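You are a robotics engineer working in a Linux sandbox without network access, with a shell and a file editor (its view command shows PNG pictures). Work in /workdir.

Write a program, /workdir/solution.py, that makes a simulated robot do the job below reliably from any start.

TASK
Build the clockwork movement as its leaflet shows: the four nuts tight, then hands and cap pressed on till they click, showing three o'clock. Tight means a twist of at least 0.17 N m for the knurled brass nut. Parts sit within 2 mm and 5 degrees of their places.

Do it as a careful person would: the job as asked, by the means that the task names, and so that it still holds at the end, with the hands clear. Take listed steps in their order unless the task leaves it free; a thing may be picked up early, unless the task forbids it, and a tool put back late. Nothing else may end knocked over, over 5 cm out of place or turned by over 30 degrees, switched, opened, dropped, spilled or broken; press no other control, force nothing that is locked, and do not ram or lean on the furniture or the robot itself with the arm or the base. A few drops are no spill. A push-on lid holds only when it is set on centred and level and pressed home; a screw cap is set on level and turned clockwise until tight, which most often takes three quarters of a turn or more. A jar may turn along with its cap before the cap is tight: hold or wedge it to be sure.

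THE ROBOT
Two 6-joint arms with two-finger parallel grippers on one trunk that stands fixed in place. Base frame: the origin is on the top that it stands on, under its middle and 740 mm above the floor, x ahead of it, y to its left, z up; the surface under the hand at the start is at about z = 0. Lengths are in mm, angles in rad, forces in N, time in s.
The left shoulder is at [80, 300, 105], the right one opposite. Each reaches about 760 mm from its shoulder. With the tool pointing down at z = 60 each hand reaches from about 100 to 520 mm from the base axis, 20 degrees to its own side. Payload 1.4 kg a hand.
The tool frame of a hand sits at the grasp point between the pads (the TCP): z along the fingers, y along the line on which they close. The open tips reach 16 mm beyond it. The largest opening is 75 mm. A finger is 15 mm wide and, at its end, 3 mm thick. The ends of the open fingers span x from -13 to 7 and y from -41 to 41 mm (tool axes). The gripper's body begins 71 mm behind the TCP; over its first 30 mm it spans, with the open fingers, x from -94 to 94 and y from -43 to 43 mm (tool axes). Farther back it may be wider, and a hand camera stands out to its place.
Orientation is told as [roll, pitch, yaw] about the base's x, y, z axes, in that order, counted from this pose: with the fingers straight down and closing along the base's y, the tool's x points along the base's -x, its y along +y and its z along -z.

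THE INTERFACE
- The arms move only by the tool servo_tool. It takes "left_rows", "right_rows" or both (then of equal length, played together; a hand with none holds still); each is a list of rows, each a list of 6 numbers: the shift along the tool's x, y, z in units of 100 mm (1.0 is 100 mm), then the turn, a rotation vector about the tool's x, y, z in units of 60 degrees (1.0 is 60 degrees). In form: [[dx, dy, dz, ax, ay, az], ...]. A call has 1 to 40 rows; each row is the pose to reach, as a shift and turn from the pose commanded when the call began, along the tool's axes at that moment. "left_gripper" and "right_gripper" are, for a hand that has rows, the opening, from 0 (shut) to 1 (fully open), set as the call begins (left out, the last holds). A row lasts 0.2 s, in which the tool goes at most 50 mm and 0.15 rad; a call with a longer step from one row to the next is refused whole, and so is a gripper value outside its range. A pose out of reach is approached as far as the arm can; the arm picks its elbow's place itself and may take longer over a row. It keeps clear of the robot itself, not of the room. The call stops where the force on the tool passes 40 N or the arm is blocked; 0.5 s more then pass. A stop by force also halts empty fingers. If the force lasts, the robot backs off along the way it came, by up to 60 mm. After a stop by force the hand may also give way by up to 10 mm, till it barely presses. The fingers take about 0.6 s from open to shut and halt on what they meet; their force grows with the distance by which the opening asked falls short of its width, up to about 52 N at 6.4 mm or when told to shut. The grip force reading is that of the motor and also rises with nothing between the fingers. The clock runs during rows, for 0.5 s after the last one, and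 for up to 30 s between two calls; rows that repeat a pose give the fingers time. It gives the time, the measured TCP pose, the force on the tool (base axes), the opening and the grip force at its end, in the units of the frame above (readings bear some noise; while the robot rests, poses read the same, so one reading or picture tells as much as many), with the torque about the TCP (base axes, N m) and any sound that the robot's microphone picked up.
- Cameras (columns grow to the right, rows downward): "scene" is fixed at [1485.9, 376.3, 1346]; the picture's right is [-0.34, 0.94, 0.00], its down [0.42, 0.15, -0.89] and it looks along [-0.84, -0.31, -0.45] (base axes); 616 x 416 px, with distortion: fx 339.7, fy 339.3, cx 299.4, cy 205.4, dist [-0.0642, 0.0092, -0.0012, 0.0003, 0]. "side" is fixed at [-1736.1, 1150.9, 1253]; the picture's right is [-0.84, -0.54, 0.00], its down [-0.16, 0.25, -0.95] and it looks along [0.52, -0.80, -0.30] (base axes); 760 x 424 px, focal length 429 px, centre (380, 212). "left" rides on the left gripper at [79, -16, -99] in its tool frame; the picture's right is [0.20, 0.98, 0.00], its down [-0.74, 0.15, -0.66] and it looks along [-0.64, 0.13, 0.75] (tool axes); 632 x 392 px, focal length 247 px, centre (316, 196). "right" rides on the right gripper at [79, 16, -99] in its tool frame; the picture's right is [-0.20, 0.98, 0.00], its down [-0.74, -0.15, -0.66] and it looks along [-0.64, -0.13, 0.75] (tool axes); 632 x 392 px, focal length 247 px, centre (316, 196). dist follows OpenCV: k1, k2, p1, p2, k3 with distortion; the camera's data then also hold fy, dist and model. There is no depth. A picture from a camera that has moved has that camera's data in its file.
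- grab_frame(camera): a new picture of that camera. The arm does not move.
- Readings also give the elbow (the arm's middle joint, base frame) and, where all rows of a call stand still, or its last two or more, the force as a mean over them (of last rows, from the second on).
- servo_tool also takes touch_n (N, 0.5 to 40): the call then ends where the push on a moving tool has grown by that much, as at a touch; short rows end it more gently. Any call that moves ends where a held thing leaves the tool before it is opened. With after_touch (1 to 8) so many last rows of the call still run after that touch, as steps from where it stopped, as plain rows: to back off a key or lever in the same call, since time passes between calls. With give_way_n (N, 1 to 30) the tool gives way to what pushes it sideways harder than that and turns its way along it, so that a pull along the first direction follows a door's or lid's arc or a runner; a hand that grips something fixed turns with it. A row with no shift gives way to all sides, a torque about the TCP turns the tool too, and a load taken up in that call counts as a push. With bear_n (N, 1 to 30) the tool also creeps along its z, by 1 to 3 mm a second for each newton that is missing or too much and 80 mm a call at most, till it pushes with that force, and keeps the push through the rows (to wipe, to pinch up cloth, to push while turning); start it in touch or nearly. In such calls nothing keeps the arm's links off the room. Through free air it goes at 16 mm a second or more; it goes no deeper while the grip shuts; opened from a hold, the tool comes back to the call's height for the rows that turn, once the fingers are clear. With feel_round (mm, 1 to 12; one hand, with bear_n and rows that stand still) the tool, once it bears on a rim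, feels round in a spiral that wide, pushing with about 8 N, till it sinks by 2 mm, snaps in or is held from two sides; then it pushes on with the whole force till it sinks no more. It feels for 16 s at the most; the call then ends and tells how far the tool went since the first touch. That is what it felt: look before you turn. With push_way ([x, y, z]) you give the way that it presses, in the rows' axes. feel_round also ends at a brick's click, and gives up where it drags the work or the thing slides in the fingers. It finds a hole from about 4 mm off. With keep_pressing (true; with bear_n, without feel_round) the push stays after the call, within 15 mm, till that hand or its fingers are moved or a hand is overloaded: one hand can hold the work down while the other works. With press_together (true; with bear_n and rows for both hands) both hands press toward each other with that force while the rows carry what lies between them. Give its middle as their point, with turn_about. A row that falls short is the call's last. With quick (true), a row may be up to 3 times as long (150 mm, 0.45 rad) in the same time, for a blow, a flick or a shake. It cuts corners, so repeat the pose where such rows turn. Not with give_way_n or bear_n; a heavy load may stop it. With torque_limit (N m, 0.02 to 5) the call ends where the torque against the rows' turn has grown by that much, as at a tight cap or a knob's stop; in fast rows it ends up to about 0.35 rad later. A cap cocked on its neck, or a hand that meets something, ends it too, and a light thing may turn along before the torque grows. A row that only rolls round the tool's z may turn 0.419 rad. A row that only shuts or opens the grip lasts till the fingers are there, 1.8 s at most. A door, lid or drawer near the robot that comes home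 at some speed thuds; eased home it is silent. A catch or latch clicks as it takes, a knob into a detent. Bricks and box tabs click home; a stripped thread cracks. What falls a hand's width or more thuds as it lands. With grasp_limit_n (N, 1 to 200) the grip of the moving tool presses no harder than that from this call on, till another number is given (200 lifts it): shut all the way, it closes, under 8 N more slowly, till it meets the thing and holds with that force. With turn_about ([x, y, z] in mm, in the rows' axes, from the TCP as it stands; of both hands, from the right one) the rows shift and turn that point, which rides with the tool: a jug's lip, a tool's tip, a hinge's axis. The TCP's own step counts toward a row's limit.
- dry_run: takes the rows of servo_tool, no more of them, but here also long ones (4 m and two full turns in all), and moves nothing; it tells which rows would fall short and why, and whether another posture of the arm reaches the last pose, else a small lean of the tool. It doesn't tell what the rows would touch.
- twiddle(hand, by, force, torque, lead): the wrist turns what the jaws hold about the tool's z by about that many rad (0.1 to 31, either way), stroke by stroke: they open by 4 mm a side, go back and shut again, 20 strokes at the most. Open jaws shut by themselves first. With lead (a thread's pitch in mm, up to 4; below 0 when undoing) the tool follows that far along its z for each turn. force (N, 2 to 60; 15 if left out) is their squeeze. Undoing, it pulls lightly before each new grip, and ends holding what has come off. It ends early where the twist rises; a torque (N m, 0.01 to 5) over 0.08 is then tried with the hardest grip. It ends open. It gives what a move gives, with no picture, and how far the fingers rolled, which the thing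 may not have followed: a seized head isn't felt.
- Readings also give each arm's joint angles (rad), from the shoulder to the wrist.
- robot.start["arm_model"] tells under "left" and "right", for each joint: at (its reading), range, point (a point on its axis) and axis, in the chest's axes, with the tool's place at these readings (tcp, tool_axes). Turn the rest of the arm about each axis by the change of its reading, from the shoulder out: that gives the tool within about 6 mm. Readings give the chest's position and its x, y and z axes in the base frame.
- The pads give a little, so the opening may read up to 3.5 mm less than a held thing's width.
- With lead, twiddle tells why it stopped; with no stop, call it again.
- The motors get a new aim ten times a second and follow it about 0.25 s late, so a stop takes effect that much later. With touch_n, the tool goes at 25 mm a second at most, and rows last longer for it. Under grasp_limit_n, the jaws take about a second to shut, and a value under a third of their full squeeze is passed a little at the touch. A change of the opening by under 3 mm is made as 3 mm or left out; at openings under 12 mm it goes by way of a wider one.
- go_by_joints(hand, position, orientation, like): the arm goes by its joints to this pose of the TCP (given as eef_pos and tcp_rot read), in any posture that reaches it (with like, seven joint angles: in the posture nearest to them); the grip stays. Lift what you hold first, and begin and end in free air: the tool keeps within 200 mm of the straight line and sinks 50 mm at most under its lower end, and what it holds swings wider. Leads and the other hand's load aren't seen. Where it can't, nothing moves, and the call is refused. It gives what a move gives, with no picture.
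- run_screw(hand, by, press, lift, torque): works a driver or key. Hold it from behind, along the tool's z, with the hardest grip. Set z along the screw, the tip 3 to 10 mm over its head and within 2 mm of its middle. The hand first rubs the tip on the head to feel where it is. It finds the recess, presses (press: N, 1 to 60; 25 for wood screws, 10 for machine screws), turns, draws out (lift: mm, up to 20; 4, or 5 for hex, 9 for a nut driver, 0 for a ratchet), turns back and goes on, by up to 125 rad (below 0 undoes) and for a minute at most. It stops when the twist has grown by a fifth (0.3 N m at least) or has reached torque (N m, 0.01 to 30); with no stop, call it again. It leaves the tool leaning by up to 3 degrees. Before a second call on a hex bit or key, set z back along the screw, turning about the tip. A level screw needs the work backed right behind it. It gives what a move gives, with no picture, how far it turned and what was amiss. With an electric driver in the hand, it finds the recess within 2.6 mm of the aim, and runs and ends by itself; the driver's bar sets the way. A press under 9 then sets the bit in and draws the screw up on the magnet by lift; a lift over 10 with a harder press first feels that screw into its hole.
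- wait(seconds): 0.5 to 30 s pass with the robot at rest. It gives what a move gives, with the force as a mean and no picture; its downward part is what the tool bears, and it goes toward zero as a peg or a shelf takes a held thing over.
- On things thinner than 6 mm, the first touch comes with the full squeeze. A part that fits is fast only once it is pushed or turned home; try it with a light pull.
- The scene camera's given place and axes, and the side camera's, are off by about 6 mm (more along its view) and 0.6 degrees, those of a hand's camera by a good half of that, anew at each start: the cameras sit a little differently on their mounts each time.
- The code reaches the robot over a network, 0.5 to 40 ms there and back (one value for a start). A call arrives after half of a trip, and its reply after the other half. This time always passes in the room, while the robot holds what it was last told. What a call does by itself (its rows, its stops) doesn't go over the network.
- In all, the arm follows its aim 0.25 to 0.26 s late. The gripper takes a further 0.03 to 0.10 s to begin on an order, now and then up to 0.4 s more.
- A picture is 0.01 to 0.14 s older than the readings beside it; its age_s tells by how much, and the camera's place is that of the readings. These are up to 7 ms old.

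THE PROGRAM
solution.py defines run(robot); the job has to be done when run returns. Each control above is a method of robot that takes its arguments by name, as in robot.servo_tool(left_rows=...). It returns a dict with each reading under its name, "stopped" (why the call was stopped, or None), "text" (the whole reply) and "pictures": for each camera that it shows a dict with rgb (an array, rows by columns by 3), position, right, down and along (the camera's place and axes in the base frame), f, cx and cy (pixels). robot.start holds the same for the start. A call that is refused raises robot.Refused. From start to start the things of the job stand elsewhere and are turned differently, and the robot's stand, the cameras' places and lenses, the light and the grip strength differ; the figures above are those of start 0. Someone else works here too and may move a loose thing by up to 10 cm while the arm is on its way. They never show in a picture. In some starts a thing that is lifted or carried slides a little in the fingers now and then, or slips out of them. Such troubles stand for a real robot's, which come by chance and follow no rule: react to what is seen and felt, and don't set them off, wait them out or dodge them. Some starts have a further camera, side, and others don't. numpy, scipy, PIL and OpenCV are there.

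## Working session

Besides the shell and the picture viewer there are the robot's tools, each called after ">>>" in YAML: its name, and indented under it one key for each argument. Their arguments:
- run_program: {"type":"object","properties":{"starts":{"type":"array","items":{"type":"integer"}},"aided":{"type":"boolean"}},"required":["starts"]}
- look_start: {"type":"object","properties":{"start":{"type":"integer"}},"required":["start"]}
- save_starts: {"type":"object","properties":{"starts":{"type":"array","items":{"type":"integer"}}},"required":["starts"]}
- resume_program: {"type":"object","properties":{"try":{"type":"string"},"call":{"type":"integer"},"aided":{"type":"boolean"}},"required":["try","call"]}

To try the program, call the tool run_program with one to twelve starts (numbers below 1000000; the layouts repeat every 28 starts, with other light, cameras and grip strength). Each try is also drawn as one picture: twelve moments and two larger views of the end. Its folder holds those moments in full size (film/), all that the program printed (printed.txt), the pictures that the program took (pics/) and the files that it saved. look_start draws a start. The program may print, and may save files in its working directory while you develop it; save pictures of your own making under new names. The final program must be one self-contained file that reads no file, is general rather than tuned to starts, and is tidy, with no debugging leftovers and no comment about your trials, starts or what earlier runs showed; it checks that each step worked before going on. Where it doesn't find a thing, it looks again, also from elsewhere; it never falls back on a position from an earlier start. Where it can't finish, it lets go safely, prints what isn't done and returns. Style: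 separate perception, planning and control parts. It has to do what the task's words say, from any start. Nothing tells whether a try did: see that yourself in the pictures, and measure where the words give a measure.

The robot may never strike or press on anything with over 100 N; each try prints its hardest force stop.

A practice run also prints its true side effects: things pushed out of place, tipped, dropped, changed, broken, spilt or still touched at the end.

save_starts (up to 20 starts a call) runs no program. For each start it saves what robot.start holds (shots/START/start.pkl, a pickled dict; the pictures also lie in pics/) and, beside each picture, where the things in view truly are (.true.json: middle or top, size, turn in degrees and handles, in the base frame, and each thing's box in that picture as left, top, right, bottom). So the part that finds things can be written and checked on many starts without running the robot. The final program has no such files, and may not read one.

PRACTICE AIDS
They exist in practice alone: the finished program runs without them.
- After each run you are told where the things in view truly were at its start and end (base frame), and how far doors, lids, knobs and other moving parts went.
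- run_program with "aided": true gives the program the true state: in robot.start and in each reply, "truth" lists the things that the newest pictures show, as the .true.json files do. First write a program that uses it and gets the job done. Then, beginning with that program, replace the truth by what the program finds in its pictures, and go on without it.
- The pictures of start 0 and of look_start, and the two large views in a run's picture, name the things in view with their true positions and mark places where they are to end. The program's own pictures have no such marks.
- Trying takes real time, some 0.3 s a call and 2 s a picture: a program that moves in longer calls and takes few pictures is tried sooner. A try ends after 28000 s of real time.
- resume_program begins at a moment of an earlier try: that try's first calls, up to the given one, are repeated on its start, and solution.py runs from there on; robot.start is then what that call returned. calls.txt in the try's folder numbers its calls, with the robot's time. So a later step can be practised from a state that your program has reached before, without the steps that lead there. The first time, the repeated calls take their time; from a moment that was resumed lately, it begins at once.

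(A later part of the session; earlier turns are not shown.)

```bash
cd /workdir/dev; cat src/45_plan* 
```

```text
# =============================================================================
# Planning: places, grips and routes
# =============================================================================

WHEEL_LEVEL, FRAME_LEVEL, DIAL_LEVEL = 22.3, 77.0, 80.4
NUT_LOOSE, NUT_TIGHT, NUT_GRIP_LEVEL = 86.0, 80.5, 85.8
HOUR_LEVEL, MINUTE_LEVEL, CAP_LEVEL = 91.6, 100.5, 109.0
JAW_PLAY = 15.0
NEAR_ROBOT = 200.0       # the x under which the robot's own body may be in a gripper's way
PRESSED, AIMED = (HOUR_HAND, MINUTE_HAND, CAP), (ANCHOR, HOUR_HAND, MINUTE_HAND)

RAISED = np.array([0, 0.3, 1.35, 1.3, 1.57, 0])
PARK = np.array([-0.45, -0.5, 1.7, 1.45, 1.57, 0])
LOOKOUTS = {"left": [(0.35, -0.35, 1.9, 1.4, 1.45, 0.2), (0.5, -0.3, 1.85, 1.2, 1.3, 1.25),
                     (0.15, 0.2, 1.35, 1.4, 1.2, 0.65), (-0.15, -0.05, 1.75, 1.05, 1.2, 0.75)],
            "right": [(0.05, -0.3, 1.85, 1.35, 1.6, 0), (0.2, -0.4, 1.95, 1.3, 1.6, -1.45),
                      (-0.25, -0.6, 2.2, 1.0, 1.1, 1.05), (0.9, -0.1, 1.6, 1.4, 1.65, -0.15),
                      (0.55, -0.1, 1.8, 1.4, 1.2, 1.5), (0.85, 0.05, 1.7, 1.05, 1.25, 1.7)]}


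@dataclass(eq=False)
class Step:
    """One step of the leaflet: how a part is held and where on the back plate it goes."""
    kind: Kind
    holds: list          # the left hand's fingertip points and headings in the part's frame
    width: float         # of the part between the pads
    lift: float          # frees it from what it waits on
    seats: list          # its like poses on the back plate
    gates: tuple         # heights of the pin tips that it has to pass, from the top
    grip: object = None  # the grip that was last used for it
    fast: bool = False   # whether it is screwed tight or has clicked
    refits: int = 0      # how often it has been set right on its pin
    tried: list = field(default_factory=list)    # hands and poses with which it was reached for

    @property
    def entry(self):
        return self.gates[0] - self.seats[0][2, 3]

    @property
    def approach(self):
        """How high over its place the part arrives; a wheel's rim is then above the arbor."""
        rim_clear = ARBOR_TOP + 11 - self.kind.face - WHEEL_LEVEL if self.kind in TRAIN else 0
        return max(self.entry + 12, rim_clear)

    @property
    def slack(self):
        """How high over its place the part may stay when it is only set on."""
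        return 5.0 if self.kind in PRESSED else 2.0

    def grips(self, side, toppled):
        """Tool poses in the part's frame. A toppled part may also be held across."""
        mirror = 1 if side == "left" else -1
        tilts = 0.08 * (np.arange(-16, 17) if toppled else np.arange(-8, 10))
        return np.array([tool_pose(point * (1, mirror, 1) + 6 * across * Z, heading * mirror, tilt)
                         @ pose(5 * across * Z) for point, heading in self.holds
                         for tilt, across in zip(tilts, toppled * np.abs(np.sin(tilts)))])


def on_axis(height, headings=np.arange(24) * np.pi / 12):
    return [(Z * height, heading) for heading in headings]


def like_seats(kind, at, height, yaw=0.0):
    count = kind.symmetry or 8
    return [flat(*at, height, yaw + k * 2 * np.pi / count) for k in range(count)]


def leaflet():
    steps = [Step(kind, on_axis(max(36, kind.face + 4.5)), 11.7, 32,
                  like_seats(kind, PINS[kind.name], WHEEL_LEVEL),
                  (PIN_TOP if any(PINS[kind.name]) else ARBOR_TOP,)) for kind in TRAIN]
    steps.append(Step(FRONT_PLATE, on_axis(5.2), 19.6, 25,
                      like_seats(FRONT_PLATE, (0, 0), FRAME_LEVEL), (ARBOR_TOP, STUD_TOP)))
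    steps += [Step(NUT, on_axis(3.0), 23.5, 22, like_seats(NUT, STUDS[k], NUT_LOOSE), (STUD_TOP,))
              for k in (0, 3, 1, 2)]
    across_ring = [(np.r_[polar(51.8, angle), 3.5], angle + side * np.pi / 2)
                   for angle in np.radians(np.arange(15, 346, 15)) for side in (1, -1)]
    steps.append(Step(DIAL, across_ring, 19.5, 22, [flat(0, 0, DIAL_LEVEL)], (FRAME_LEVEL + 10,)))
    pointer_in_view = on_axis(3.2, np.radians(np.arange(68, 293, 14)))
    steps.append(Step(HOUR_HAND, pointer_in_view, 14.2, 22,
                      [flat(0, 0, HOUR_LEVEL, -np.pi / 2)], (ARBOR_TOP,)))
    steps.append(Step(MINUTE_HAND, pointer_in_view, 12.4, 22,
                      [flat(0, 0, MINUTE_LEVEL)], (ARBOR_TOP,)))
    steps.append(Step(CAP, on_axis(2.5), 13.0, 22, like_seats(CAP, (0, 0), CAP_LEVEL), (ARBOR_TOP,)))
    return steps


def tool_pose(point, heading, tilt):
    """A tool with its fingertips at a point, leaning toward its heading by the tilt."""
    rotation = turn(Z * heading) @ turn(-Y * tilt) @ TOOL_DOWN
    return pose(point - rotation @ (4 * np.sin(tilt) - 1, 0, TIP), rotation)


def box(x, y, z):
    return np.array([(a, b, c) for a in x for b in y for c in z], float)


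@lru_cache
def gripper_solids(side, opening):
    """The corners and the face planes of the convex pieces of a gripper and its camera."""
    pieces = [box((-94, 20), (-46, 46), (-130, -71)),
              box((20, 98), (-40, 4) if side == "left" else (-4, 40), (-124, -82)),
              box((-64, 14), (-opening / 2 - 26, opening / 2 + 26), (-71, -52))]
    for finger in (1, -1):
        tip, knee, root = finger_corners(opening, finger)
        pieces += [np.r_[tip + (0, 0, TIP - FINGER[0][0]), knee], np.r_[knee, root]]
    planes = [np.unique(ConvexHull(piece).equations.round(5), axis=0) for piece in pieces]
    return np.concatenate(pieces), planes


def clearance(hand, tools, opening, obstacles, table=True):
    """How far a gripper at these poses, with what it holds, keeps off some balls."""
    corners, planes = gripper_solids(hand.side, round(opening))
    gaps = []
    for tool in tools:
        points = carry(inverse(tool), obstacles[:, :3])
        near = np.linalg.norm(points - (0, 0, -60), axis=1) < 150 + obstacles[:, 3]
        gap = 50.0
        for faces in planes:
            outside = (points[near] @ faces[:, :3].T + faces[:, 3]).max(1) - obstacles[near, 3]
            gap = outside.min(initial=gap)
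        if hand.held:
            kind, points = hand.held.kind, carry(inverse(hand.held.local), points)
            near = np.linalg.norm(points, axis=1) < kind.bulk + 25 + obstacles[:, 3]
            gap = (kind.shape.distance(points[near]) - obstacles[near, 3]).min(initial=gap)
        heights = carry(tool, corners)[:, 2] + np.where(corners[:, 2] > -20, 10, -6)
        gaps.append(min(gap, heights.min()) if table else gap)
    return np.array(gaps)


def chain_of_balls(corners, radius):
    points = np.concatenate([np.linspace(a, b, 2 + int(np.linalg.norm(np.subtract(b, a)) / 25))
                             for a, b in zip(corners, corners[1:])])
    return np.c_[points, np.full(len(points), radius)]


def longest_run(flags):
    """The slice of the longest unbroken run of true values."""
    changes = np.flatnonzero(np.diff(np.r_[0, flags, 0])).reshape(-1, 2)
    return slice(*max(changes, key=np.ptp, default=(0, 0)))


def between(postures, pace):
    """Postures along straight lines in the joints, at most this far apart."""
    return np.concatenate([np.linspace(a, b, 2 + int(np.abs(b - a).max() / pace))[1:]
                           for a, b in zip(postures, postures[1:])])


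def raised(hand, joints, height):
    """A posture with the tool so much higher and off the robot, leaning as little as it can."""
    tool = hand.linkage.tool_at(joints)
    shift = Z * height + X * 0.8 * max(min(height - 20, NEAR_ROBOT - tool[0, 3]), 0)
    outward = np.r_[unit(tool[:2, 3] - hand.linkage.base), 0]
    postures, margins = hand.solve([nudged(tool, np.r_[shift, np.cross(outward, Z) * lean])
                                    for lean in np.arange(0, 0.9, 0.07)], joints)
    return postures[np.argmax(np.minimum(margins, 0.04))]


def halfway(hand, start, end):
    """A posture between two others, with the tool on the straight line between theirs."""
    middle = (start + end) / 2
    tools = hand.linkage.tool_at([start, end, middle])
    posture, margin = hand.solve(pose(tools[:2, :3, 3].mean(0), tools[2, :3, :3]), middle)
    return posture if margin > 0.02 else middle


@dataclass
class Grip:
    hand: object
    part: Body
    tool: np.ndarray     # the tool's pose in the part's frame
    base: Body           # what takes the part; None for the table
    seat: np.ndarray     # the part's pose on the base
    score: float
    origin: np.ndarray   # where the part waited

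    def place(self):
        return self.base.frame @ self.seat if self.base else self.seat

    def offset(self):
        """The part's twist from its place."""
        return twist_between(self.place(), self.part.frame)

    def over_place(self, height, yaw=0.0):
        """The tool's pose that holds the part so high over its place, and so turned."""
        return shifted(self.place() @ flat(0, 0, 0, yaw) @ inverse(self.part.local), Z * height)


class Planner:
    """Finds tool poses and routes that the arms reach and that keep off other things."""

    def __init__(self, scene, hands):
        self.scene, self.hands = scene, hands
        self.fixtures, self.answers = [chain_of_balls([(0, 0, 0), (0, 0, 25)], 55)], {}
        body = [chain_of_balls([(0, 0, 50), (-30, 0, 400)], 32)]
        for x, y in (hand.linkage.base for hand in hands):
            self.fixtures.append(chain_of_balls([(x + 28, y - 92, 0), (x + 28, y + 92, 0)], 9))
            body += [chain_of_balls([(x + 4, y - 77, 39), (x + 4, y + 77, 39)], 36),
                     [(x + 2, y, 106, 56)]]
        self.body = np.concatenate(body)     # roughly what the robot's own guard keeps off

    def fence_off_leaflet(self):
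        """The leaflet leans somewhere behind the kit, so the arms stay out of there."""
        points = np.concatenate([carry(part.frame, part.kind.skin) for part in self.scene.known
                                 if part.kind not in SMALL_PARTS])
        middle = self.scene.plate.frame[1, 3]
        foot = points[np.abs(points[:, 1] - middle) < 240, 0].max() + 20
        self.fixtures += [chain_of_balls([(foot + 22, y, 0), (foot + 142, y, 265)], 20)
                          for y in middle + np.arange(-225, 226, 25)]

    def obstacles(self, hand, without=()):
        """Balls (x, y, z, radius) that stand for the parts, the fixtures and the other arm."""
        balls = [np.c_[carry(part.frame, part.kind.balls[:, :3]), part.kind.balls[:, 3]]
                 for part in self.scene.known if part not in without]
        for other in self.hands:
            if other is not hand:
                tool, joints, _ = other.linkage.chain(PARK)
                balls.append(chain_of_balls([*joints[1:], tool[:3, 3]], 45))
                balls.append(chain_of_balls(carry(tool, [(-70, 0, -95), (70, 0, -95)]), 45))
        return np.concatenate(self.fixtures + balls)

    def routes(self, hand, goal, opening):
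        """Lists of postures that lead to a goal past the things in between, the best first."""
        linkage, start = hand.linkage, hand.tool.true_joints()
        obstacles = np.r_[self.obstacles(hand, [hand.held]), self.body]
        ends = linkage.tool_at([start, goal])
        end_gaps = clearance(hand, ends, opening, obstacles)
        ups = [[end] + [raised(hand, end, height) for height in (20, 45, 75, 115)]
               for end in (start, goal)]
        tight = []
        for a, b, straight in sorted(np.ndindex(5, 5, 2), key=sum):
            middle = [halfway(hand, ups[0][a], ups[1][b])] * straight
            corners = [ups[0][a], *middle, ups[1][b], goal]
            tools, wanted = linkage.tool_at(between([start, *corners], 0.04)), 18.0
            for end, gap in zip(ends, end_gaps):
                aside = np.linalg.norm(tools[:, :2, 3] - end[:2, 3], axis=1)
                aside += 60 * np.linalg.norm(tools[:, :3, :3] - end[:3, :3], axis=(1, 2))
                wanted = np.minimum(wanted, gap - 2 + 0.2 * aside)
            spare = (clearance(hand, tools, opening, obstacles) - wanted).min()
            self.spare = spare  #D
            if spare >= 0:
                yield corners
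            else:
                tight.append((spare, corners))
        tight.sort(key=lambda route: -route[0])
        self.spare = tight[0][0] if tight else 0  #D
        yield from (corners for spare, corners in tight if spare > tight[0][0] - 4)

    def leeway(self, hand, tool, lift, opening):
        """How far a grip keeps off the robot's body. Where that is in doubt, the robot is asked."""
        above, key = shifted(tool, Z * lift), (hand.side, tool.tobytes())
        gap = clearance(hand, [tool, above], opening, self.body, table=False).min()
        if gap > 25 or gap < -25:
            return gap
        if key not in self.answers:
            hover, self.answers[key] = hand.solve(above)[0], -25.0
            turned = np.r_[hover[0], RAISED[1:5], hover[5]]
            for spare in (0.5, 4.0, 9.0):
                nearer = hand.solve(pose(-X * spare) @ [above, tool], hover)[0]
                if not hand.is_clear([turned, raised(hand, hover, 75), *nearer]):
                    break
                self.answers[key] = spare
        return self.answers[key]

    def choose_grip(self, step, parts):
        """The best part, hand and grip for a step, or None.

        Where no grip suits both ends of the way, it is one that sets the part down on a
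        free spot between the arms. A toppled part is stood up there, or else laid there.
        """
        def best(base, seats):
            grips = [self.best_grip(hand, part, step, base, seats)
                     for hand in self.hands for part in parts]
            return max(filter(None, grips), key=lambda grip: grip.score, default=None)

        def rather(first, second, by):
            return second if second and (not first or second.score > first.score + by) else first

        self.answers.clear()
        if all(part.toppled for part in parts):
            spots = self.free_spots(step, np.arange(8) * np.pi / 4)
            standing = best(None, spots) or best(self.scene.plate, step.seats)
            if standing and standing.score > 5:
                return standing
            parts, lying = parts[:1], pose(rotation=parts[0].frame[:3, :3])
            points = carry(lying, step.kind.skin)
            lying[:3, 3] = -np.r_[points[:, :2].mean(0), points[:, 2].min()]
            return rather(standing, best(None, [spot @ lying for spot in spots]), 4)
        direct = best(self.scene.plate, step.seats)
        if step.kind.rest or direct and direct.score > 7:
            return direct
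        yaws = np.array([yaw_of(self.scene.plate.frame @ seat) for seat in step.seats])
        spots = self.free_spots(step, yaws if len(yaws) > 1 else yaws + (-0.6, 0, 0.6))
        return rather(direct, best(None, spots), 10)

    def free_spots(self, step, yaws):
        """Poses on the table, near its middle, where the part of a step has room."""
        spots = np.array([(x, y, 4) for x in range(170, 340, 20) for y in range(-200, 20, 20)])
        for part in self.scene.known:
            room = part.kind.shape.distance(carry(inverse(part.frame), spots))
            spots = spots[room > step.kind.radius + 24]
        spots = spots[np.argsort(np.linalg.norm(spots[:, :2] - (230, -50), axis=1))]
        return [flat(x, y, 0, yaw) for x, y, _ in spots[:2] for yaw in yaws]

    def best_grip(self, hand, part, step, base, seats):
        grips, opening = step.grips(hand.side, part.toppled), step.width + JAW_PLAY
        places = [base.frame @ seat if base else seat for seat in seats]
        entry = step.approach if base else step.lift
        obstacles = self.obstacles(hand, [] if part.toppled else [part])

        def ease(frame, height, wanted):
            tools = frame @ grips[wanted]
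            joints, margin = hand.solve([tools, pose(Z * height) @ tools])
            result, margin = np.full(len(grips), -np.inf), margin.min(0)
            result[wanted] = np.where(margin > 0.02, 30 * np.minimum(margin, 0.14)
                                      - 0.8 * np.abs(joints[0, :, 5]), -np.inf)
            return result

        def worth(gap):
            return min(gap, 9) + 3 * min(gap - 3, 0)

        def room(frame, height, n, *more):
            tools = [shifted(frame @ grips[n], Z * z) for z in np.linspace(0, height, 4)]
            return worth(clearance(hand, tools, opening, np.concatenate([obstacles, *more])).min())

        taking = ease(part.frame, step.lift, np.ones(len(grips), bool))
        taking -= 9 * np.maximum(*(tilt_of(tools @ pose(rotation=TOOL_DOWN))
                                   for tools in (grips, part.frame @ grips)))
        for tool in (tool for other, tool in step.tried if other is hand):
            change = part.frame @ grips - tool
            near = np.linalg.norm(change[:, :3, 3], axis=1) < 20
            taking -= near * (1 + 9 * np.exp(-(change[:, :3, :3] ** 2).sum((1, 2)) / 0.15))
        if not seats or np.isinf(taking).all():
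            return None
        bounds = np.array([taking + ease(place, entry, np.isfinite(taking)) for place in places])
        best, least, rooms = None, -50.0, {}
        for k, n in zip(*np.unravel_index(np.argsort(-bounds, axis=None), bounds.shape)):
            if bounds[k, n] + 9 <= least:
                break
            if n not in rooms:
                rooms[n] = room(part.frame, step.lift, n)
            if bounds[k, n] + rooms[n] > least:
                rooms[n] = min(rooms[n], worth(self.leeway(hand, part.frame @ grips[n],
                                                           step.lift, opening)))
            if bounds[k, n] + rooms[n] > least:
                score = bounds[k, n] + min(rooms[n], room(places[k], entry, n, self.body))
                if score > least:
                    best, least = Grip(hand, part, grips[n], base, seats[k], score, part.frame), score
                    best.note = "%s %s room %.1f tilt %.2f score %.1f" % (hand.side, "" if base else "ASIDE", score - bounds[k, n], (n % 33 - 16) * 0.08 if part.toppled else (n % 18 - 8) * 0.08, score) + " hd %.0f" % np.degrees(step.holds[n // (33 if part.toppled else 18)][1]) + (" world %.0f seat %.0f" % tuple(np.degrees([tilt_of(part.frame @ grips[n] @ pose(rotation=TOOL_DOWN)), tilt_of(seats[k])])) if part.toppled else "")  #D
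        return best

    def lookouts_round(self, point):
        """A hand, and postures from which it looks down on a point from several sides."""
        hand = min(self.hands, key=lambda hand: np.linalg.norm(point[:2] - hand.linkage.base))
        offset, obstacles = point[:2] - hand.linkage.base, np.r_[self.obstacles(hand), self.body]
        postures = []
        for swing, back in ((0, -40), (0, 40), (-1.2, 30), (1.2, 30)):
            heading = np.arctan2(offset[1], offset[0]) + swing
            middle = np.r_[point[:2] - polar(back, heading), 0]
            tools = [tool_pose(middle + (ahead, 0, height), heading, tilt)
                     for ahead in (0, 70) for height in (110, 145) for tilt in (0, 0.2, 0.4)]
            joints, margins = hand.solve(tools)
            postures += [*joints[(margins > 0.03) & (clearance(hand, tools, 0, obstacles) > 18)][:1]]
        return hand, postures

    def choose_stroke(self, part, point, opening):
        """The hand that best works round a point from above, its headings and its tilt."""
        options = []
        for hand in self.hands:
            offset = point[:2] - hand.linkage.base
            headings = np.arctan2(offset[1], offset[0]) + np.linspace(1.68, -1.68, 25)
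            beneath = [part, self.scene.plate, *self.scene.of_kind(FRONT_PLATE)]
            obstacles = np.r_[self.obstacles(hand, beneath), self.body]
            for tilt in np.arange(0, 0.6, 0.08):
                tools = np.array([tool_pose(point, heading, tilt) for heading in headings])
                free = hand.solve([tools, pose(Z * 10) @ tools])[1].min(0) > 0.03
                free &= clearance(hand, tools, opening, obstacles) > 4
                run = headings[longest_run(free)]
                if len(run) and hand.solve(tool_pose(point + 26 * Z, run.mean(), tilt))[1] > 0.02:
                    options.append((len(run) - 14 * tilt, hand, run, tilt))
        return max(options, key=lambda option: option[0], default=(0, None, [], 0))[1:]
```

```bash
cd /workdir/dev; cat src/60_job*
```

```text
# =============================================================================
# Control: the job
# =============================================================================

TIGHT_TWIST = 0.25


class Job:
    """Works through the leaflet, one part after the other."""

    def __init__(self, robot):
        self.robot, self.belief = robot, Belief()
        self.hands = [Hand(robot, side, self.belief) for side in ("left", "right")]
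        self.scene = Scene(self.belief)
        self.planner = Planner(self.scene, self.hands)
        self.plate, self.steps = self.scene.plate, leaflet()
        self.busy = None

    # ------------------------------------------------------------------ moving

    def go(self, hand, posture, opening=None):
        """Takes a hand to a posture, after the other one has made room. Tells whether it could."""
        if hand is not self.busy:
            self.park()
        routes = self.planner.routes(hand, posture, hand.opening if opening is None else opening)
        route = next(filter(hand.is_clear, islice(routes, 8)), None)
        if route:
            self.busy = hand
            hand.follow(route, opening=opening)
            hand.take_up_sag(0.7)
        return bool(route)

    def park(self):
        if self.busy and not self.go(self.busy, PARK):
            raise Mishap("an arm finds no way back")
        self.busy = None

    def travel(self, hand, target, opening=None):
        posture, margin = hand.solve(target)
        if margin < 0 or not self.go(hand, posture, opening):
            raise Mishap("the arm cannot get there")
        log("    travel", self.robot.n, "spare %.1f" % self.planner.spare, tw(twist_between(target, hand.tool.frame)))  #D

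    # ------------------------------------------------------------------ looking

    def look(self, hand, needed=(), sought=()):
        """Measures the parts in a new picture. Returns the needed ones that it lacks."""
        shot, scene, seen = hand.shoot(), self.scene, []
        note_before(self, shot)  #D
        msg = []  #D
        if hand.held:
            hand.held.loosen(spread(0.5, 0.01))
        for part in sorted(scene.known, key=lambda part: -part.kind.radius):
            if part in needed or scene.in_view(shot, part) > 0.3:
                if scene.observe(shot, part, most_surprise=16 if part is hand.held else 45):
                    seen.append(part)
                msg.append("%s%s %.2f/%d/%.0f" % ("" if part in seen else "!!", short(part), part.last[0].support, part.last[0].count, part.last[1]))  #D
        seen += [part.parent for part in seen if part.kind in (FRONT_PLATE, DIAL)]
        lacking = [part for part in needed
                   if part not in seen and not scene.observe_near(shot, part)]
        msg += ["NEAR %s %s %.2f" % (short(part), part not in lacking, part.last[0].support) for part in needed if part not in seen]  #D
        for part in sought:
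            if not part.sightings:
                scene.search(shot, part)
                if part.sightings: msg.append("+%s %.2f" % (short(part), max(t[2].support for t in scene.trials)))  #D
        note_look(self, shot, msg, any(part not in seen for part in needed) or bool(sought))  #D
        return lacking

    def survey(self):
        """Calibrates both cameras and looks over the table for the whole kit."""
        for hand in self.hands:
            self.scene.calibrate_mount(Shot(hand, self.robot.start["pictures"][hand.side]))
        for hand in self.hands:
            hand.follow([RAISED])
            for k, posture in enumerate(LOOKOUTS[hand.side]):
                hand.follow([np.array(posture)], opening=0)
                kinds = (TRAIN * (self.plate.sightings > 0) if hand.side == "left"
                         else [FRONT_PLATE, DIAL] + SMALL_PARTS * (k > 0))
                self.look(hand, sought=[part for part in self.scene.parts
                                        if part.kind in (BACK_PLATE, *kinds)])
            hand.follow([PARK])
        log('missing', [p.kind.name for p in self.scene.parts if not p.sightings])  #D
        self.find(self.scene.parts)
        if not self.plate.sightings:
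            raise Mishap("the back plate is nowhere to be seen")
        self.planner.fence_off_leaflet()

    def find(self, parts):
        """Looks for those parts that are missing. Each loss of one brings another way first."""
        losses = max((part.losses for part in parts if not part.sightings), default=0)
        ways = [self.look_nearby, self.look_for_tumbled, self.look_all_over]
        for way in np.roll(ways, 1 - losses):
            missing = [part for part in parts if not part.sightings]
            if missing:
                way(missing)

    def look_nearby(self, missing):
        """Looks from above where lost parts were last."""
        for part in (part for part in missing if part.losses):
            hand, postures = self.planner.lookouts_round(part.frame[:3, 3])
            for posture in postures:
                if not part.sightings and self.go(hand, posture, 0):
                    self.look(hand, sought=[part])

    def look_for_tumbled(self, missing):
        for part in (part for part in missing if part.losses and part is not self.plate):
            hand, postures = self.planner.lookouts_round(part.frame[:3, 3])
            views = []
            for posture in postures:
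                if self.go(hand, posture, 0):
                    self.look(hand)
                    views.append(View(hand.shot, self.scene.known))
            save_views(self, views, part)  #D
            if len(views) > 1:
                search_tumbled(views, self.scene, part)

    def look_all_over(self, missing):
        """Looks from all lookouts and then from beside them."""
        side = "left" if missing[0].kind in (BACK_PLATE, *TRAIN) else "right"
        for change in (0, (0.25, 0.1, 0, -0.1, 0, 0.3), (-0.25, 0.15, -0.1, 0, 0.1, -0.3)):
            for hand in sorted(self.hands, key=lambda hand: hand.side != side):
                for posture in LOOKOUTS[hand.side]:
                    if all(part.sightings for part in missing):
                        return
                    if self.go(hand, np.add(posture, change), 0):
                        self.look(hand, sought=missing)

    def look_at_plate(self, hand, *parts):
        if self.plate in self.look(hand, [self.plate, *parts]):
            self.scene.forget(self.plate)
            raise Mishap("the back plate is not where it was")

    def look_with_load(self, grip):
        if grip.base:
            self.look_at_plate(grip.hand, grip.part)
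        else:
            self.look(grip.hand, [grip.part])

    # ------------------------------------------------------------------ taking and placing

    def plan(self, step):
        loose = [part for part in self.scene.of_kind(step.kind) if part.parent is None]
        self.find(loose)
        loose = [part for part in loose if part.sightings]
        if not loose:
            raise Impasse(f"the {step.kind.name} is nowhere to be seen")
        if any(part.frame[0, 3] < NEAR_ROBOT for part in loose):
            self.park()
        step.grip = grip = self.planner.choose_grip(step, loose)
        if grip is None:
            raise Impasse(f"the {step.kind.name} is out of reach")
        step.tried.append((grip.hand, grip.part.frame @ grip.tool))
        log(step.kind.name, grip.note, grip.part.frame[:3, 3].round())  #D

    def take(self, step):
        """Closes the fingers on a part, after a look whether it is still there."""
        grip = step.grip
        hand, part, expected = grip.hand, grip.part, grip.part.frame
        self.travel(hand, shifted(expected @ grip.tool, Z * step.lift), step.width + JAW_PLAY)
        if self.look(hand, [part]) and part.parent is None:
            self.scene.forget(part)
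            self.look(hand, sought=[part])
        if not part.sightings or np.linalg.norm(twist_between(expected, part.frame)[:3]) > 12:
            raise Mishap("it is not where it was")
        if not hand.is_clear([hand.solve(part.frame @ grip.tool, hand.posture)[0]]):
            raise Mishap("the arm cannot get down to it")
        hand.settle(shifted(part.frame @ grip.tool, Z * (step.lift - 8)), tolerance=1.0)
        hand.rise(8 - step.lift, 6)
        above = hand.tool.frame[2, 3] - (part.frame @ grip.tool)[2, 3]
        log("    at grip", tw(twist_between(part.frame @ grip.tool, hand.tool.frame)))  #D
        if above > 5:
            raise Mishap("something is in the fingers' way")
        if above > 0.8:
            hand.rise(-above, 3)
        hand.grip(0)
        hand.sounds.clear()
        log("    width", hand.opening, tw(twist_between(part.frame @ grip.tool, hand.tool.frame)))  #D
        if abs(hand.opening - step.width) > 2.8:
            raise Mishap("the fingers did not close on it")
        if part.parent is None:
            grip.origin = grip.place() if part.toppled else part.frame
        part.hand_over(hand.tool, spread(1.0, 0.02 + 0.08 * np.abs(part.frame[:3, 2])))
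        hand.held = part

    def fetch(self, step):
        self.plan(step)
        self.take(step)
        step.grip.hand.rise(step.lift, 6)
        self.look(step.grip.hand, [step.grip.part])

    def stir(self, grip, level, reach):
        """Circles and rocks a part that bears on something, so that it may find its hole."""
        hand, yaw = grip.hand, 2 * reach / max(grip.part.kind.radius, 30)
        hand.sweep([shifted(grip.over_place(max(level - 5, -4), yaw * np.sin(2 * phase)),
                            np.r_[polar(reach, phase), 0]) for phase in np.linspace(0, 2 * np.pi, 25)])
        hand.line_to(shifted(hand.tool.frame, -4 * Z), 3)
        report(self, "stirred", grip)  #D

    def enter(self, grip, approach, entry, slack):
        """Brings a held part over the tips of its pins and a little way down them."""
        hand, passed = grip.hand, max(entry - 5, slack)
        self.travel(hand, grip.over_place(approach))
        if approach > entry + 15:
            self.look_with_load(grip)
            hand.settle(grip.over_place(approach - 4), grip.part.local[:3, 3], 2.0)
            hand.line_to(grip.over_place(entry + 12), 6)
        for reach in (0, 0, 1.5, 2.5, 3.5):
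            self.look_with_load(grip)
            hand.settle(grip.over_place(entry + 4), grip.part.local[:3, 3])
            hand.rise(-13, 3)
            report(self, "gate", grip)  #D
            if reach and grip.offset()[2] > passed:
                self.stir(grip, grip.offset()[2], reach)
            if grip.offset()[2] <= passed:
                return
            if grip.base and abs(entry - grip.offset()[2]) < 6:
                self.scene.feel(grip.part, grip.base, entry - grip.offset()[2])
            hand.rise(14)
        raise Mishap("it does not go on its pin")

    def lower(self, grip, slack):
        """Slides a held part down to its place, stirring it where it sticks."""
        hand = grip.hand
        for reach in (1.0, 2.0, 3.5, None):
            if grip.offset()[2] > 8:
                hand.rise(4 - grip.offset()[2], 5, touch_n=10)
            hand.line_to(shifted(hand.goal, Z * (max(-grip.offset()[2] - 4, -8)
                                                 + hand.tool.frame[2, 3] - hand.goal[2, 3])), 3)
            report(self, "lowered", grip)  #D
            if grip.offset()[2] < slack or hand.clicked:
                return
            if reach:
                hand.line_to(grip.over_place(grip.offset()[2] + 3), 4)
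                self.look_with_load(grip)
                self.stir(grip, grip.offset()[2] - 3, reach)
        raise Mishap("it sticks on its way down")

    def seat(self, step):
        """Takes a part down its pins, rightly turned, and presses it on if it is to click."""
        grip, hand = step.grip, step.grip.hand
        for tries_left in (3, 2, 1, 0):
            self.lower(grip, step.slack)
            self.look_with_load(grip)
            report(self, "seated", grip)  #D
            height, yaw = grip.offset()[[2, 5]]
            true = height < step.slack + 0.5 and (step.kind not in AIMED or abs(yaw) < 0.025)
            if true or not tries_left or hand.clicked:
                break
            hand.settle(grip.over_place(height + 2), grip.part.local[:3, 3], 1.5)
        if step.kind in PRESSED:
            if not hand.clicked:
                hand.press(grip.part.local[:3, 3], 28, 6)
            step.fast = hand.clicked

    def let_go(self, step, grip):
        hand, part = grip.hand, grip.part
        grip.tool = inverse(part.local)
        part.hand_over(grip.base, spread(0.7, (0.01, 0.01, 0.06)))
        hand.held = None
        hand.grip(step.width + JAW_PLAY - 2)
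        hand.rise(max(step.entry - 15, 22) if grip.base else step.lift)
        if self.look(hand, [part]):
            hand.back_off(25)
            self.look(hand, [part])
        report(self, "released", grip)  #D

    def fit(self, step):
        """Carries a held part to the back plate and sets it in its place."""
        grip = step.grip
        self.enter(grip, step.approach, step.entry, step.slack)
        for gate in step.gates[1:]:
            level = gate - grip.seat[2, 3]
            grip.hand.line_to(grip.over_place(level + 4), 5, touch_n=10)
            self.look_with_load(grip)
            grip.hand.line_to(grip.over_place(level + 3), 3)
        self.seat(step)
        self.let_go(step, grip)

    def set_down(self, step, seat):
        """Puts a held part on the table, or back on what it waited on."""
        grip = replace(step.grip, base=None, seat=seat)
        slack = 4.0 if step.kind.rest and seat[2, 3] > step.kind.rest / 2 else step.lift
        self.enter(grip, step.lift + 4, step.lift - 8, slack)
        self.lower(grip, slack)
        self.let_go(step, grip)

    def refit(self, step):
        """Takes hold of a part on its pins once more. One that has clicked is pulled off."""
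        grip, hand = step.grip, step.grip.hand
        self.take(step)
        step.refits += 1
        if step.fast:
            hand.press(grip.part.local[:3, 3], -32, 5)
            if hand.heard("pop"):
                step.fast = False
                hand.sounds.clear()
                hand.line_to(grip.over_place(step.entry + 12), 4)
                return
            hand.line_to(grip.over_place(0), 3)
        else:
            self.seat(step)
        self.let_go(step, grip)

    def recover(self, step):
        """Gets the busy hand clear of things after a mishap. It keeps what it still holds."""
        hand, grip = self.busy, step.grip
        if hand is None:
            return
        if hand.held is None:
            if hand.goal[2, 3] < ARBOR_TOP + 40:
                hand.grip(max(hand.opening, step.width) + 8)
                hand.back_off(35)
            return
        offset = grip.offset()
        on_pins = grip.base and np.linalg.norm(offset[:2]) < 8 and offset[2] < step.entry + 8
        hand.grip(0)
        if hand.opening < step.width - 4:
            self.look_for_fallen(step, on_pins)
        elif on_pins:
            hand.rise(step.entry + 11 - offset[2], 6)

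    def look_for_fallen(self, step, on_pins):
        """A part has left the fingers. It may have slid down its pins; else it is sought anew."""
        grip, hand, part = step.grip, step.grip.hand, step.grip.part
        hand.held = None
        self.scene.forget(part)
        hand.back_off(35, opening=step.width + JAW_PLAY)
        if on_pins:
            part.reset(grip.base, grip.seat, spread((0.5, 0.5, 2), (0.01, 0.01, 0.2)))
            if self.look(hand, [part]):
                self.scene.forget(part)

    # ------------------------------------------------------------------ making fast

    def tighten(self, step):
        """Runs a nut down stroke by stroke till a second, slow stroke proves it tight."""
        nut, opening = step.grip.part, 36.0

        def axis(height=0.0):
            return carry(self.plate.frame, (*step.grip.seat[:2, 3], NUT_GRIP_LEVEL + height))

        def heading():
            return middle + wrap(yaw_of(hand.goal @ pose(rotation=TOOL_DOWN)) - middle)

        def arc(start, end, pace, sink=0.0):
            shares = np.linspace(0, 1, 2 + int(abs(end - start) / pace))[1:]
            return [tool_pose(axis(-sink * share), start + (end - start) * share, tilt)
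                    for share in shares]

        def stroke(start, end, pace):
            """Tells whether the twist ended the stroke, and how far it went."""
            hand.sweep(arc(heading(), start, 0.14), 2, opening=opening)
            free = hand.sweep(arc(start, end, pace, 1.0), 3, opening=0, torque_limit=TIGHT_TWIST)
            log("    stroke", self.robot.n, free, "%.2f" % (start - heading()), "tip", (carry(hand.tool.frame, (4 * np.sin(tilt) - 1, 0, TIP)) - axis()).round(1), hand.reading("contact_force"), hand.reading("moment"), hand.opening)  #D
            if abs(hand.opening - step.width) > 2.8:
                raise Mishap("the fingers lost hold of it")
            return not free, start - heading()

        hand, headings, tilt = self.planner.choose_stroke(nut, axis(), opening)
        if len(headings) < 5:
            raise Impasse("a nut's stud is out of reach")
        first, middle, last = headings[0], headings.mean(), headings[-1]
        log("  tighten", hand.side, "stroke %.2f tilt %.2f" % (first - last, tilt))  #D
        self.travel(hand, tool_pose(axis(24), middle, tilt), opening)
        self.look_at_plate(hand)
        hand.settle(tool_pose(axis(16), middle, tilt), tolerance=1.0)
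        hand.rise(-16, 6)
        turned, tight = 0.0, False
        while turned < 55 and not tight:
            resisted, angle = stroke(first, last, 0.14)
            turned += max(angle, 0.5)
            if resisted:
                resisted, angle = stroke(middle, max(middle - 0.6, last), 0.03)
                tight = resisted and angle < 0.2
        hand.grip(opening)
        hand.line_to(tool_pose(axis(22), heading(), tilt))
        step.grip.seat = flat(*step.grip.seat[:2, 3], NUT_TIGHT)
        nut.reset(self.plate, step.grip.seat, spread((0.5, 0.5, 2.5), 0.01))
        self.look(hand, [nut])
        step.fast = tight and step.grip.offset()[2] < 2.5
        log("    nut at", nut.local[:3, 3], "turned %.1f" % turned, step.fast)  #D

    def press_from_above(self, step):
        """Presses a hand's hub, with the arbor between the fingertips, or the cap's top."""
        part = step.grip.part
        opening, top = (0.0, 12.0) if step.kind is CAP else (7.5, 8.0)

        def point(height):
            return carry(self.plate.frame, Z * (part.local[2, 3] + top + height))

        hand, headings, tilt = self.planner.choose_stroke(part, point(20), opening)
        if not len(headings):
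            raise Impasse(f"the {part.kind.name} is out of reach")
        heading, clear = headings.mean(), max(ARBOR_TOP + 3 - part.local[2, 3] - top, 4)
        self.travel(hand, tool_pose(point(clear + 10), heading, tilt), opening)
        self.look_at_plate(hand)
        hand.settle(tool_pose(point(clear), heading, tilt))
        hand.sounds.clear()
        hand.rise(-clear - 2, 3)
        hand.press((0, 0, TIP), 32, 8)
        hand.rise(clear + 18, 6)
        part.loosen(spread((0.2, 0.2, 2), 0.03))
        lacking = self.look(hand, [part])
        step.fast = hand.clicked or not lacking and -3 < step.grip.offset()[2] < 0.8
        report(self, "pressed", step.grip)  #D

    # ------------------------------------------------------------------ the leaflet

    def fault(self, step):
        """What is still wrong with a step, or None."""
        if step.grip is None or step.grip.part.parent is not self.plate:
            return "not fitted"
        offset = step.grip.offset()
        if step.kind is NUT:
            return None if step.fast else "not tight"
        most_turn, most_height = (0.055, 2.2) if step.refits < 2 else (0.087, 3.5)
        if step.kind in AIMED and abs(offset[5]) > most_turn:
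            return "turned"
        if step.kind in PRESSED:
            return None if step.fast else "not pressed home"
        return "not down" if offset[2] > most_height else None

    def advance(self, step, carried):
        """Does the next thing that a step needs. A part that would not go on is gripped anew."""
        self.find([self.plate])
        if not self.plate.sightings:
            raise Impasse("the back plate is nowhere to be seen")
        fault = self.fault(step)
        if fault == "not tight":
            self.tighten(step)
        elif fault == "not pressed home":
            self.press_from_above(step)
        elif fault != "not fitted":
            self.refit(step)
        elif not (step.grip and step.grip.hand.held):
            self.fetch(step)
        elif step.grip.base is None:
            self.set_down(step, step.grip.seat)
        elif carried > 2:
            self.set_down(step, step.grip.origin)
        else:
            self.fit(step)

    def carry_out(self, step):
        carried, attempts = 0, Counter()
        while fault := self.fault(step):
            attempts[fault] += 1
            if attempts[fault] > (30 if fault == "not fitted" else 6):
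                raise Impasse(f"the {step.kind.name} is still {fault}")
            carried = carried + 1 if step.grip and step.grip.hand.held else 0
            try:
                try:
                    self.advance(step, carried)
                except Mishap as mishap:
                    print(f"{step.kind.name}: {mishap}")
                    log("MISHAP", self.robot.n, step.kind.name, mishap); save_state(self, "m%d" % self.robot.n)  #D
                    self.recover(step)
            except Mishap as mishap:
                print(f"{step.kind.name}, while getting clear: {mishap}")
                log("MISHAP2", self.robot.n, mishap)  #D

    def withdraw(self):
        """Puts back what is still held, or else lowers it till it rests, and gets clear."""
        hand = self.busy
        for step in self.steps:
            if hand and step.grip and step.grip.part is hand.held:
                with suppress(Mishap):
                    self.set_down(step, step.grip.origin)
        if hand and hand.held:
            with suppress(Mishap):
                hand.rise(-hand.held.frame[2, 3], 5, touch_n=8)
            hand.held = None
            with suppress(Mishap):
                hand.grip(hand.opening + JAW_PLAY)
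                hand.rise(40)
        with suppress(Mishap):
            self.park()

    def build(self):
        try:
            self.survey()
            for step in self.steps:
                self.carry_out(step)
                save_state(self, "s%d" % self.steps.index(step))  #D
        except (Mishap, Impasse) as trouble:
            print(f"Giving up: {trouble}.")
            log("Impasse", trouble)  #D
        finally:
            self.withdraw()
        undone = [f"{step.kind.name} {self.fault(step)}" for step in self.steps if self.fault(step)]
        print(f"Not done: {', '.join(undone)}." if undone else "The movement is built.")
        log("FINISHED", undone)  #D


def run(robot):
    Job(robot).build()
```

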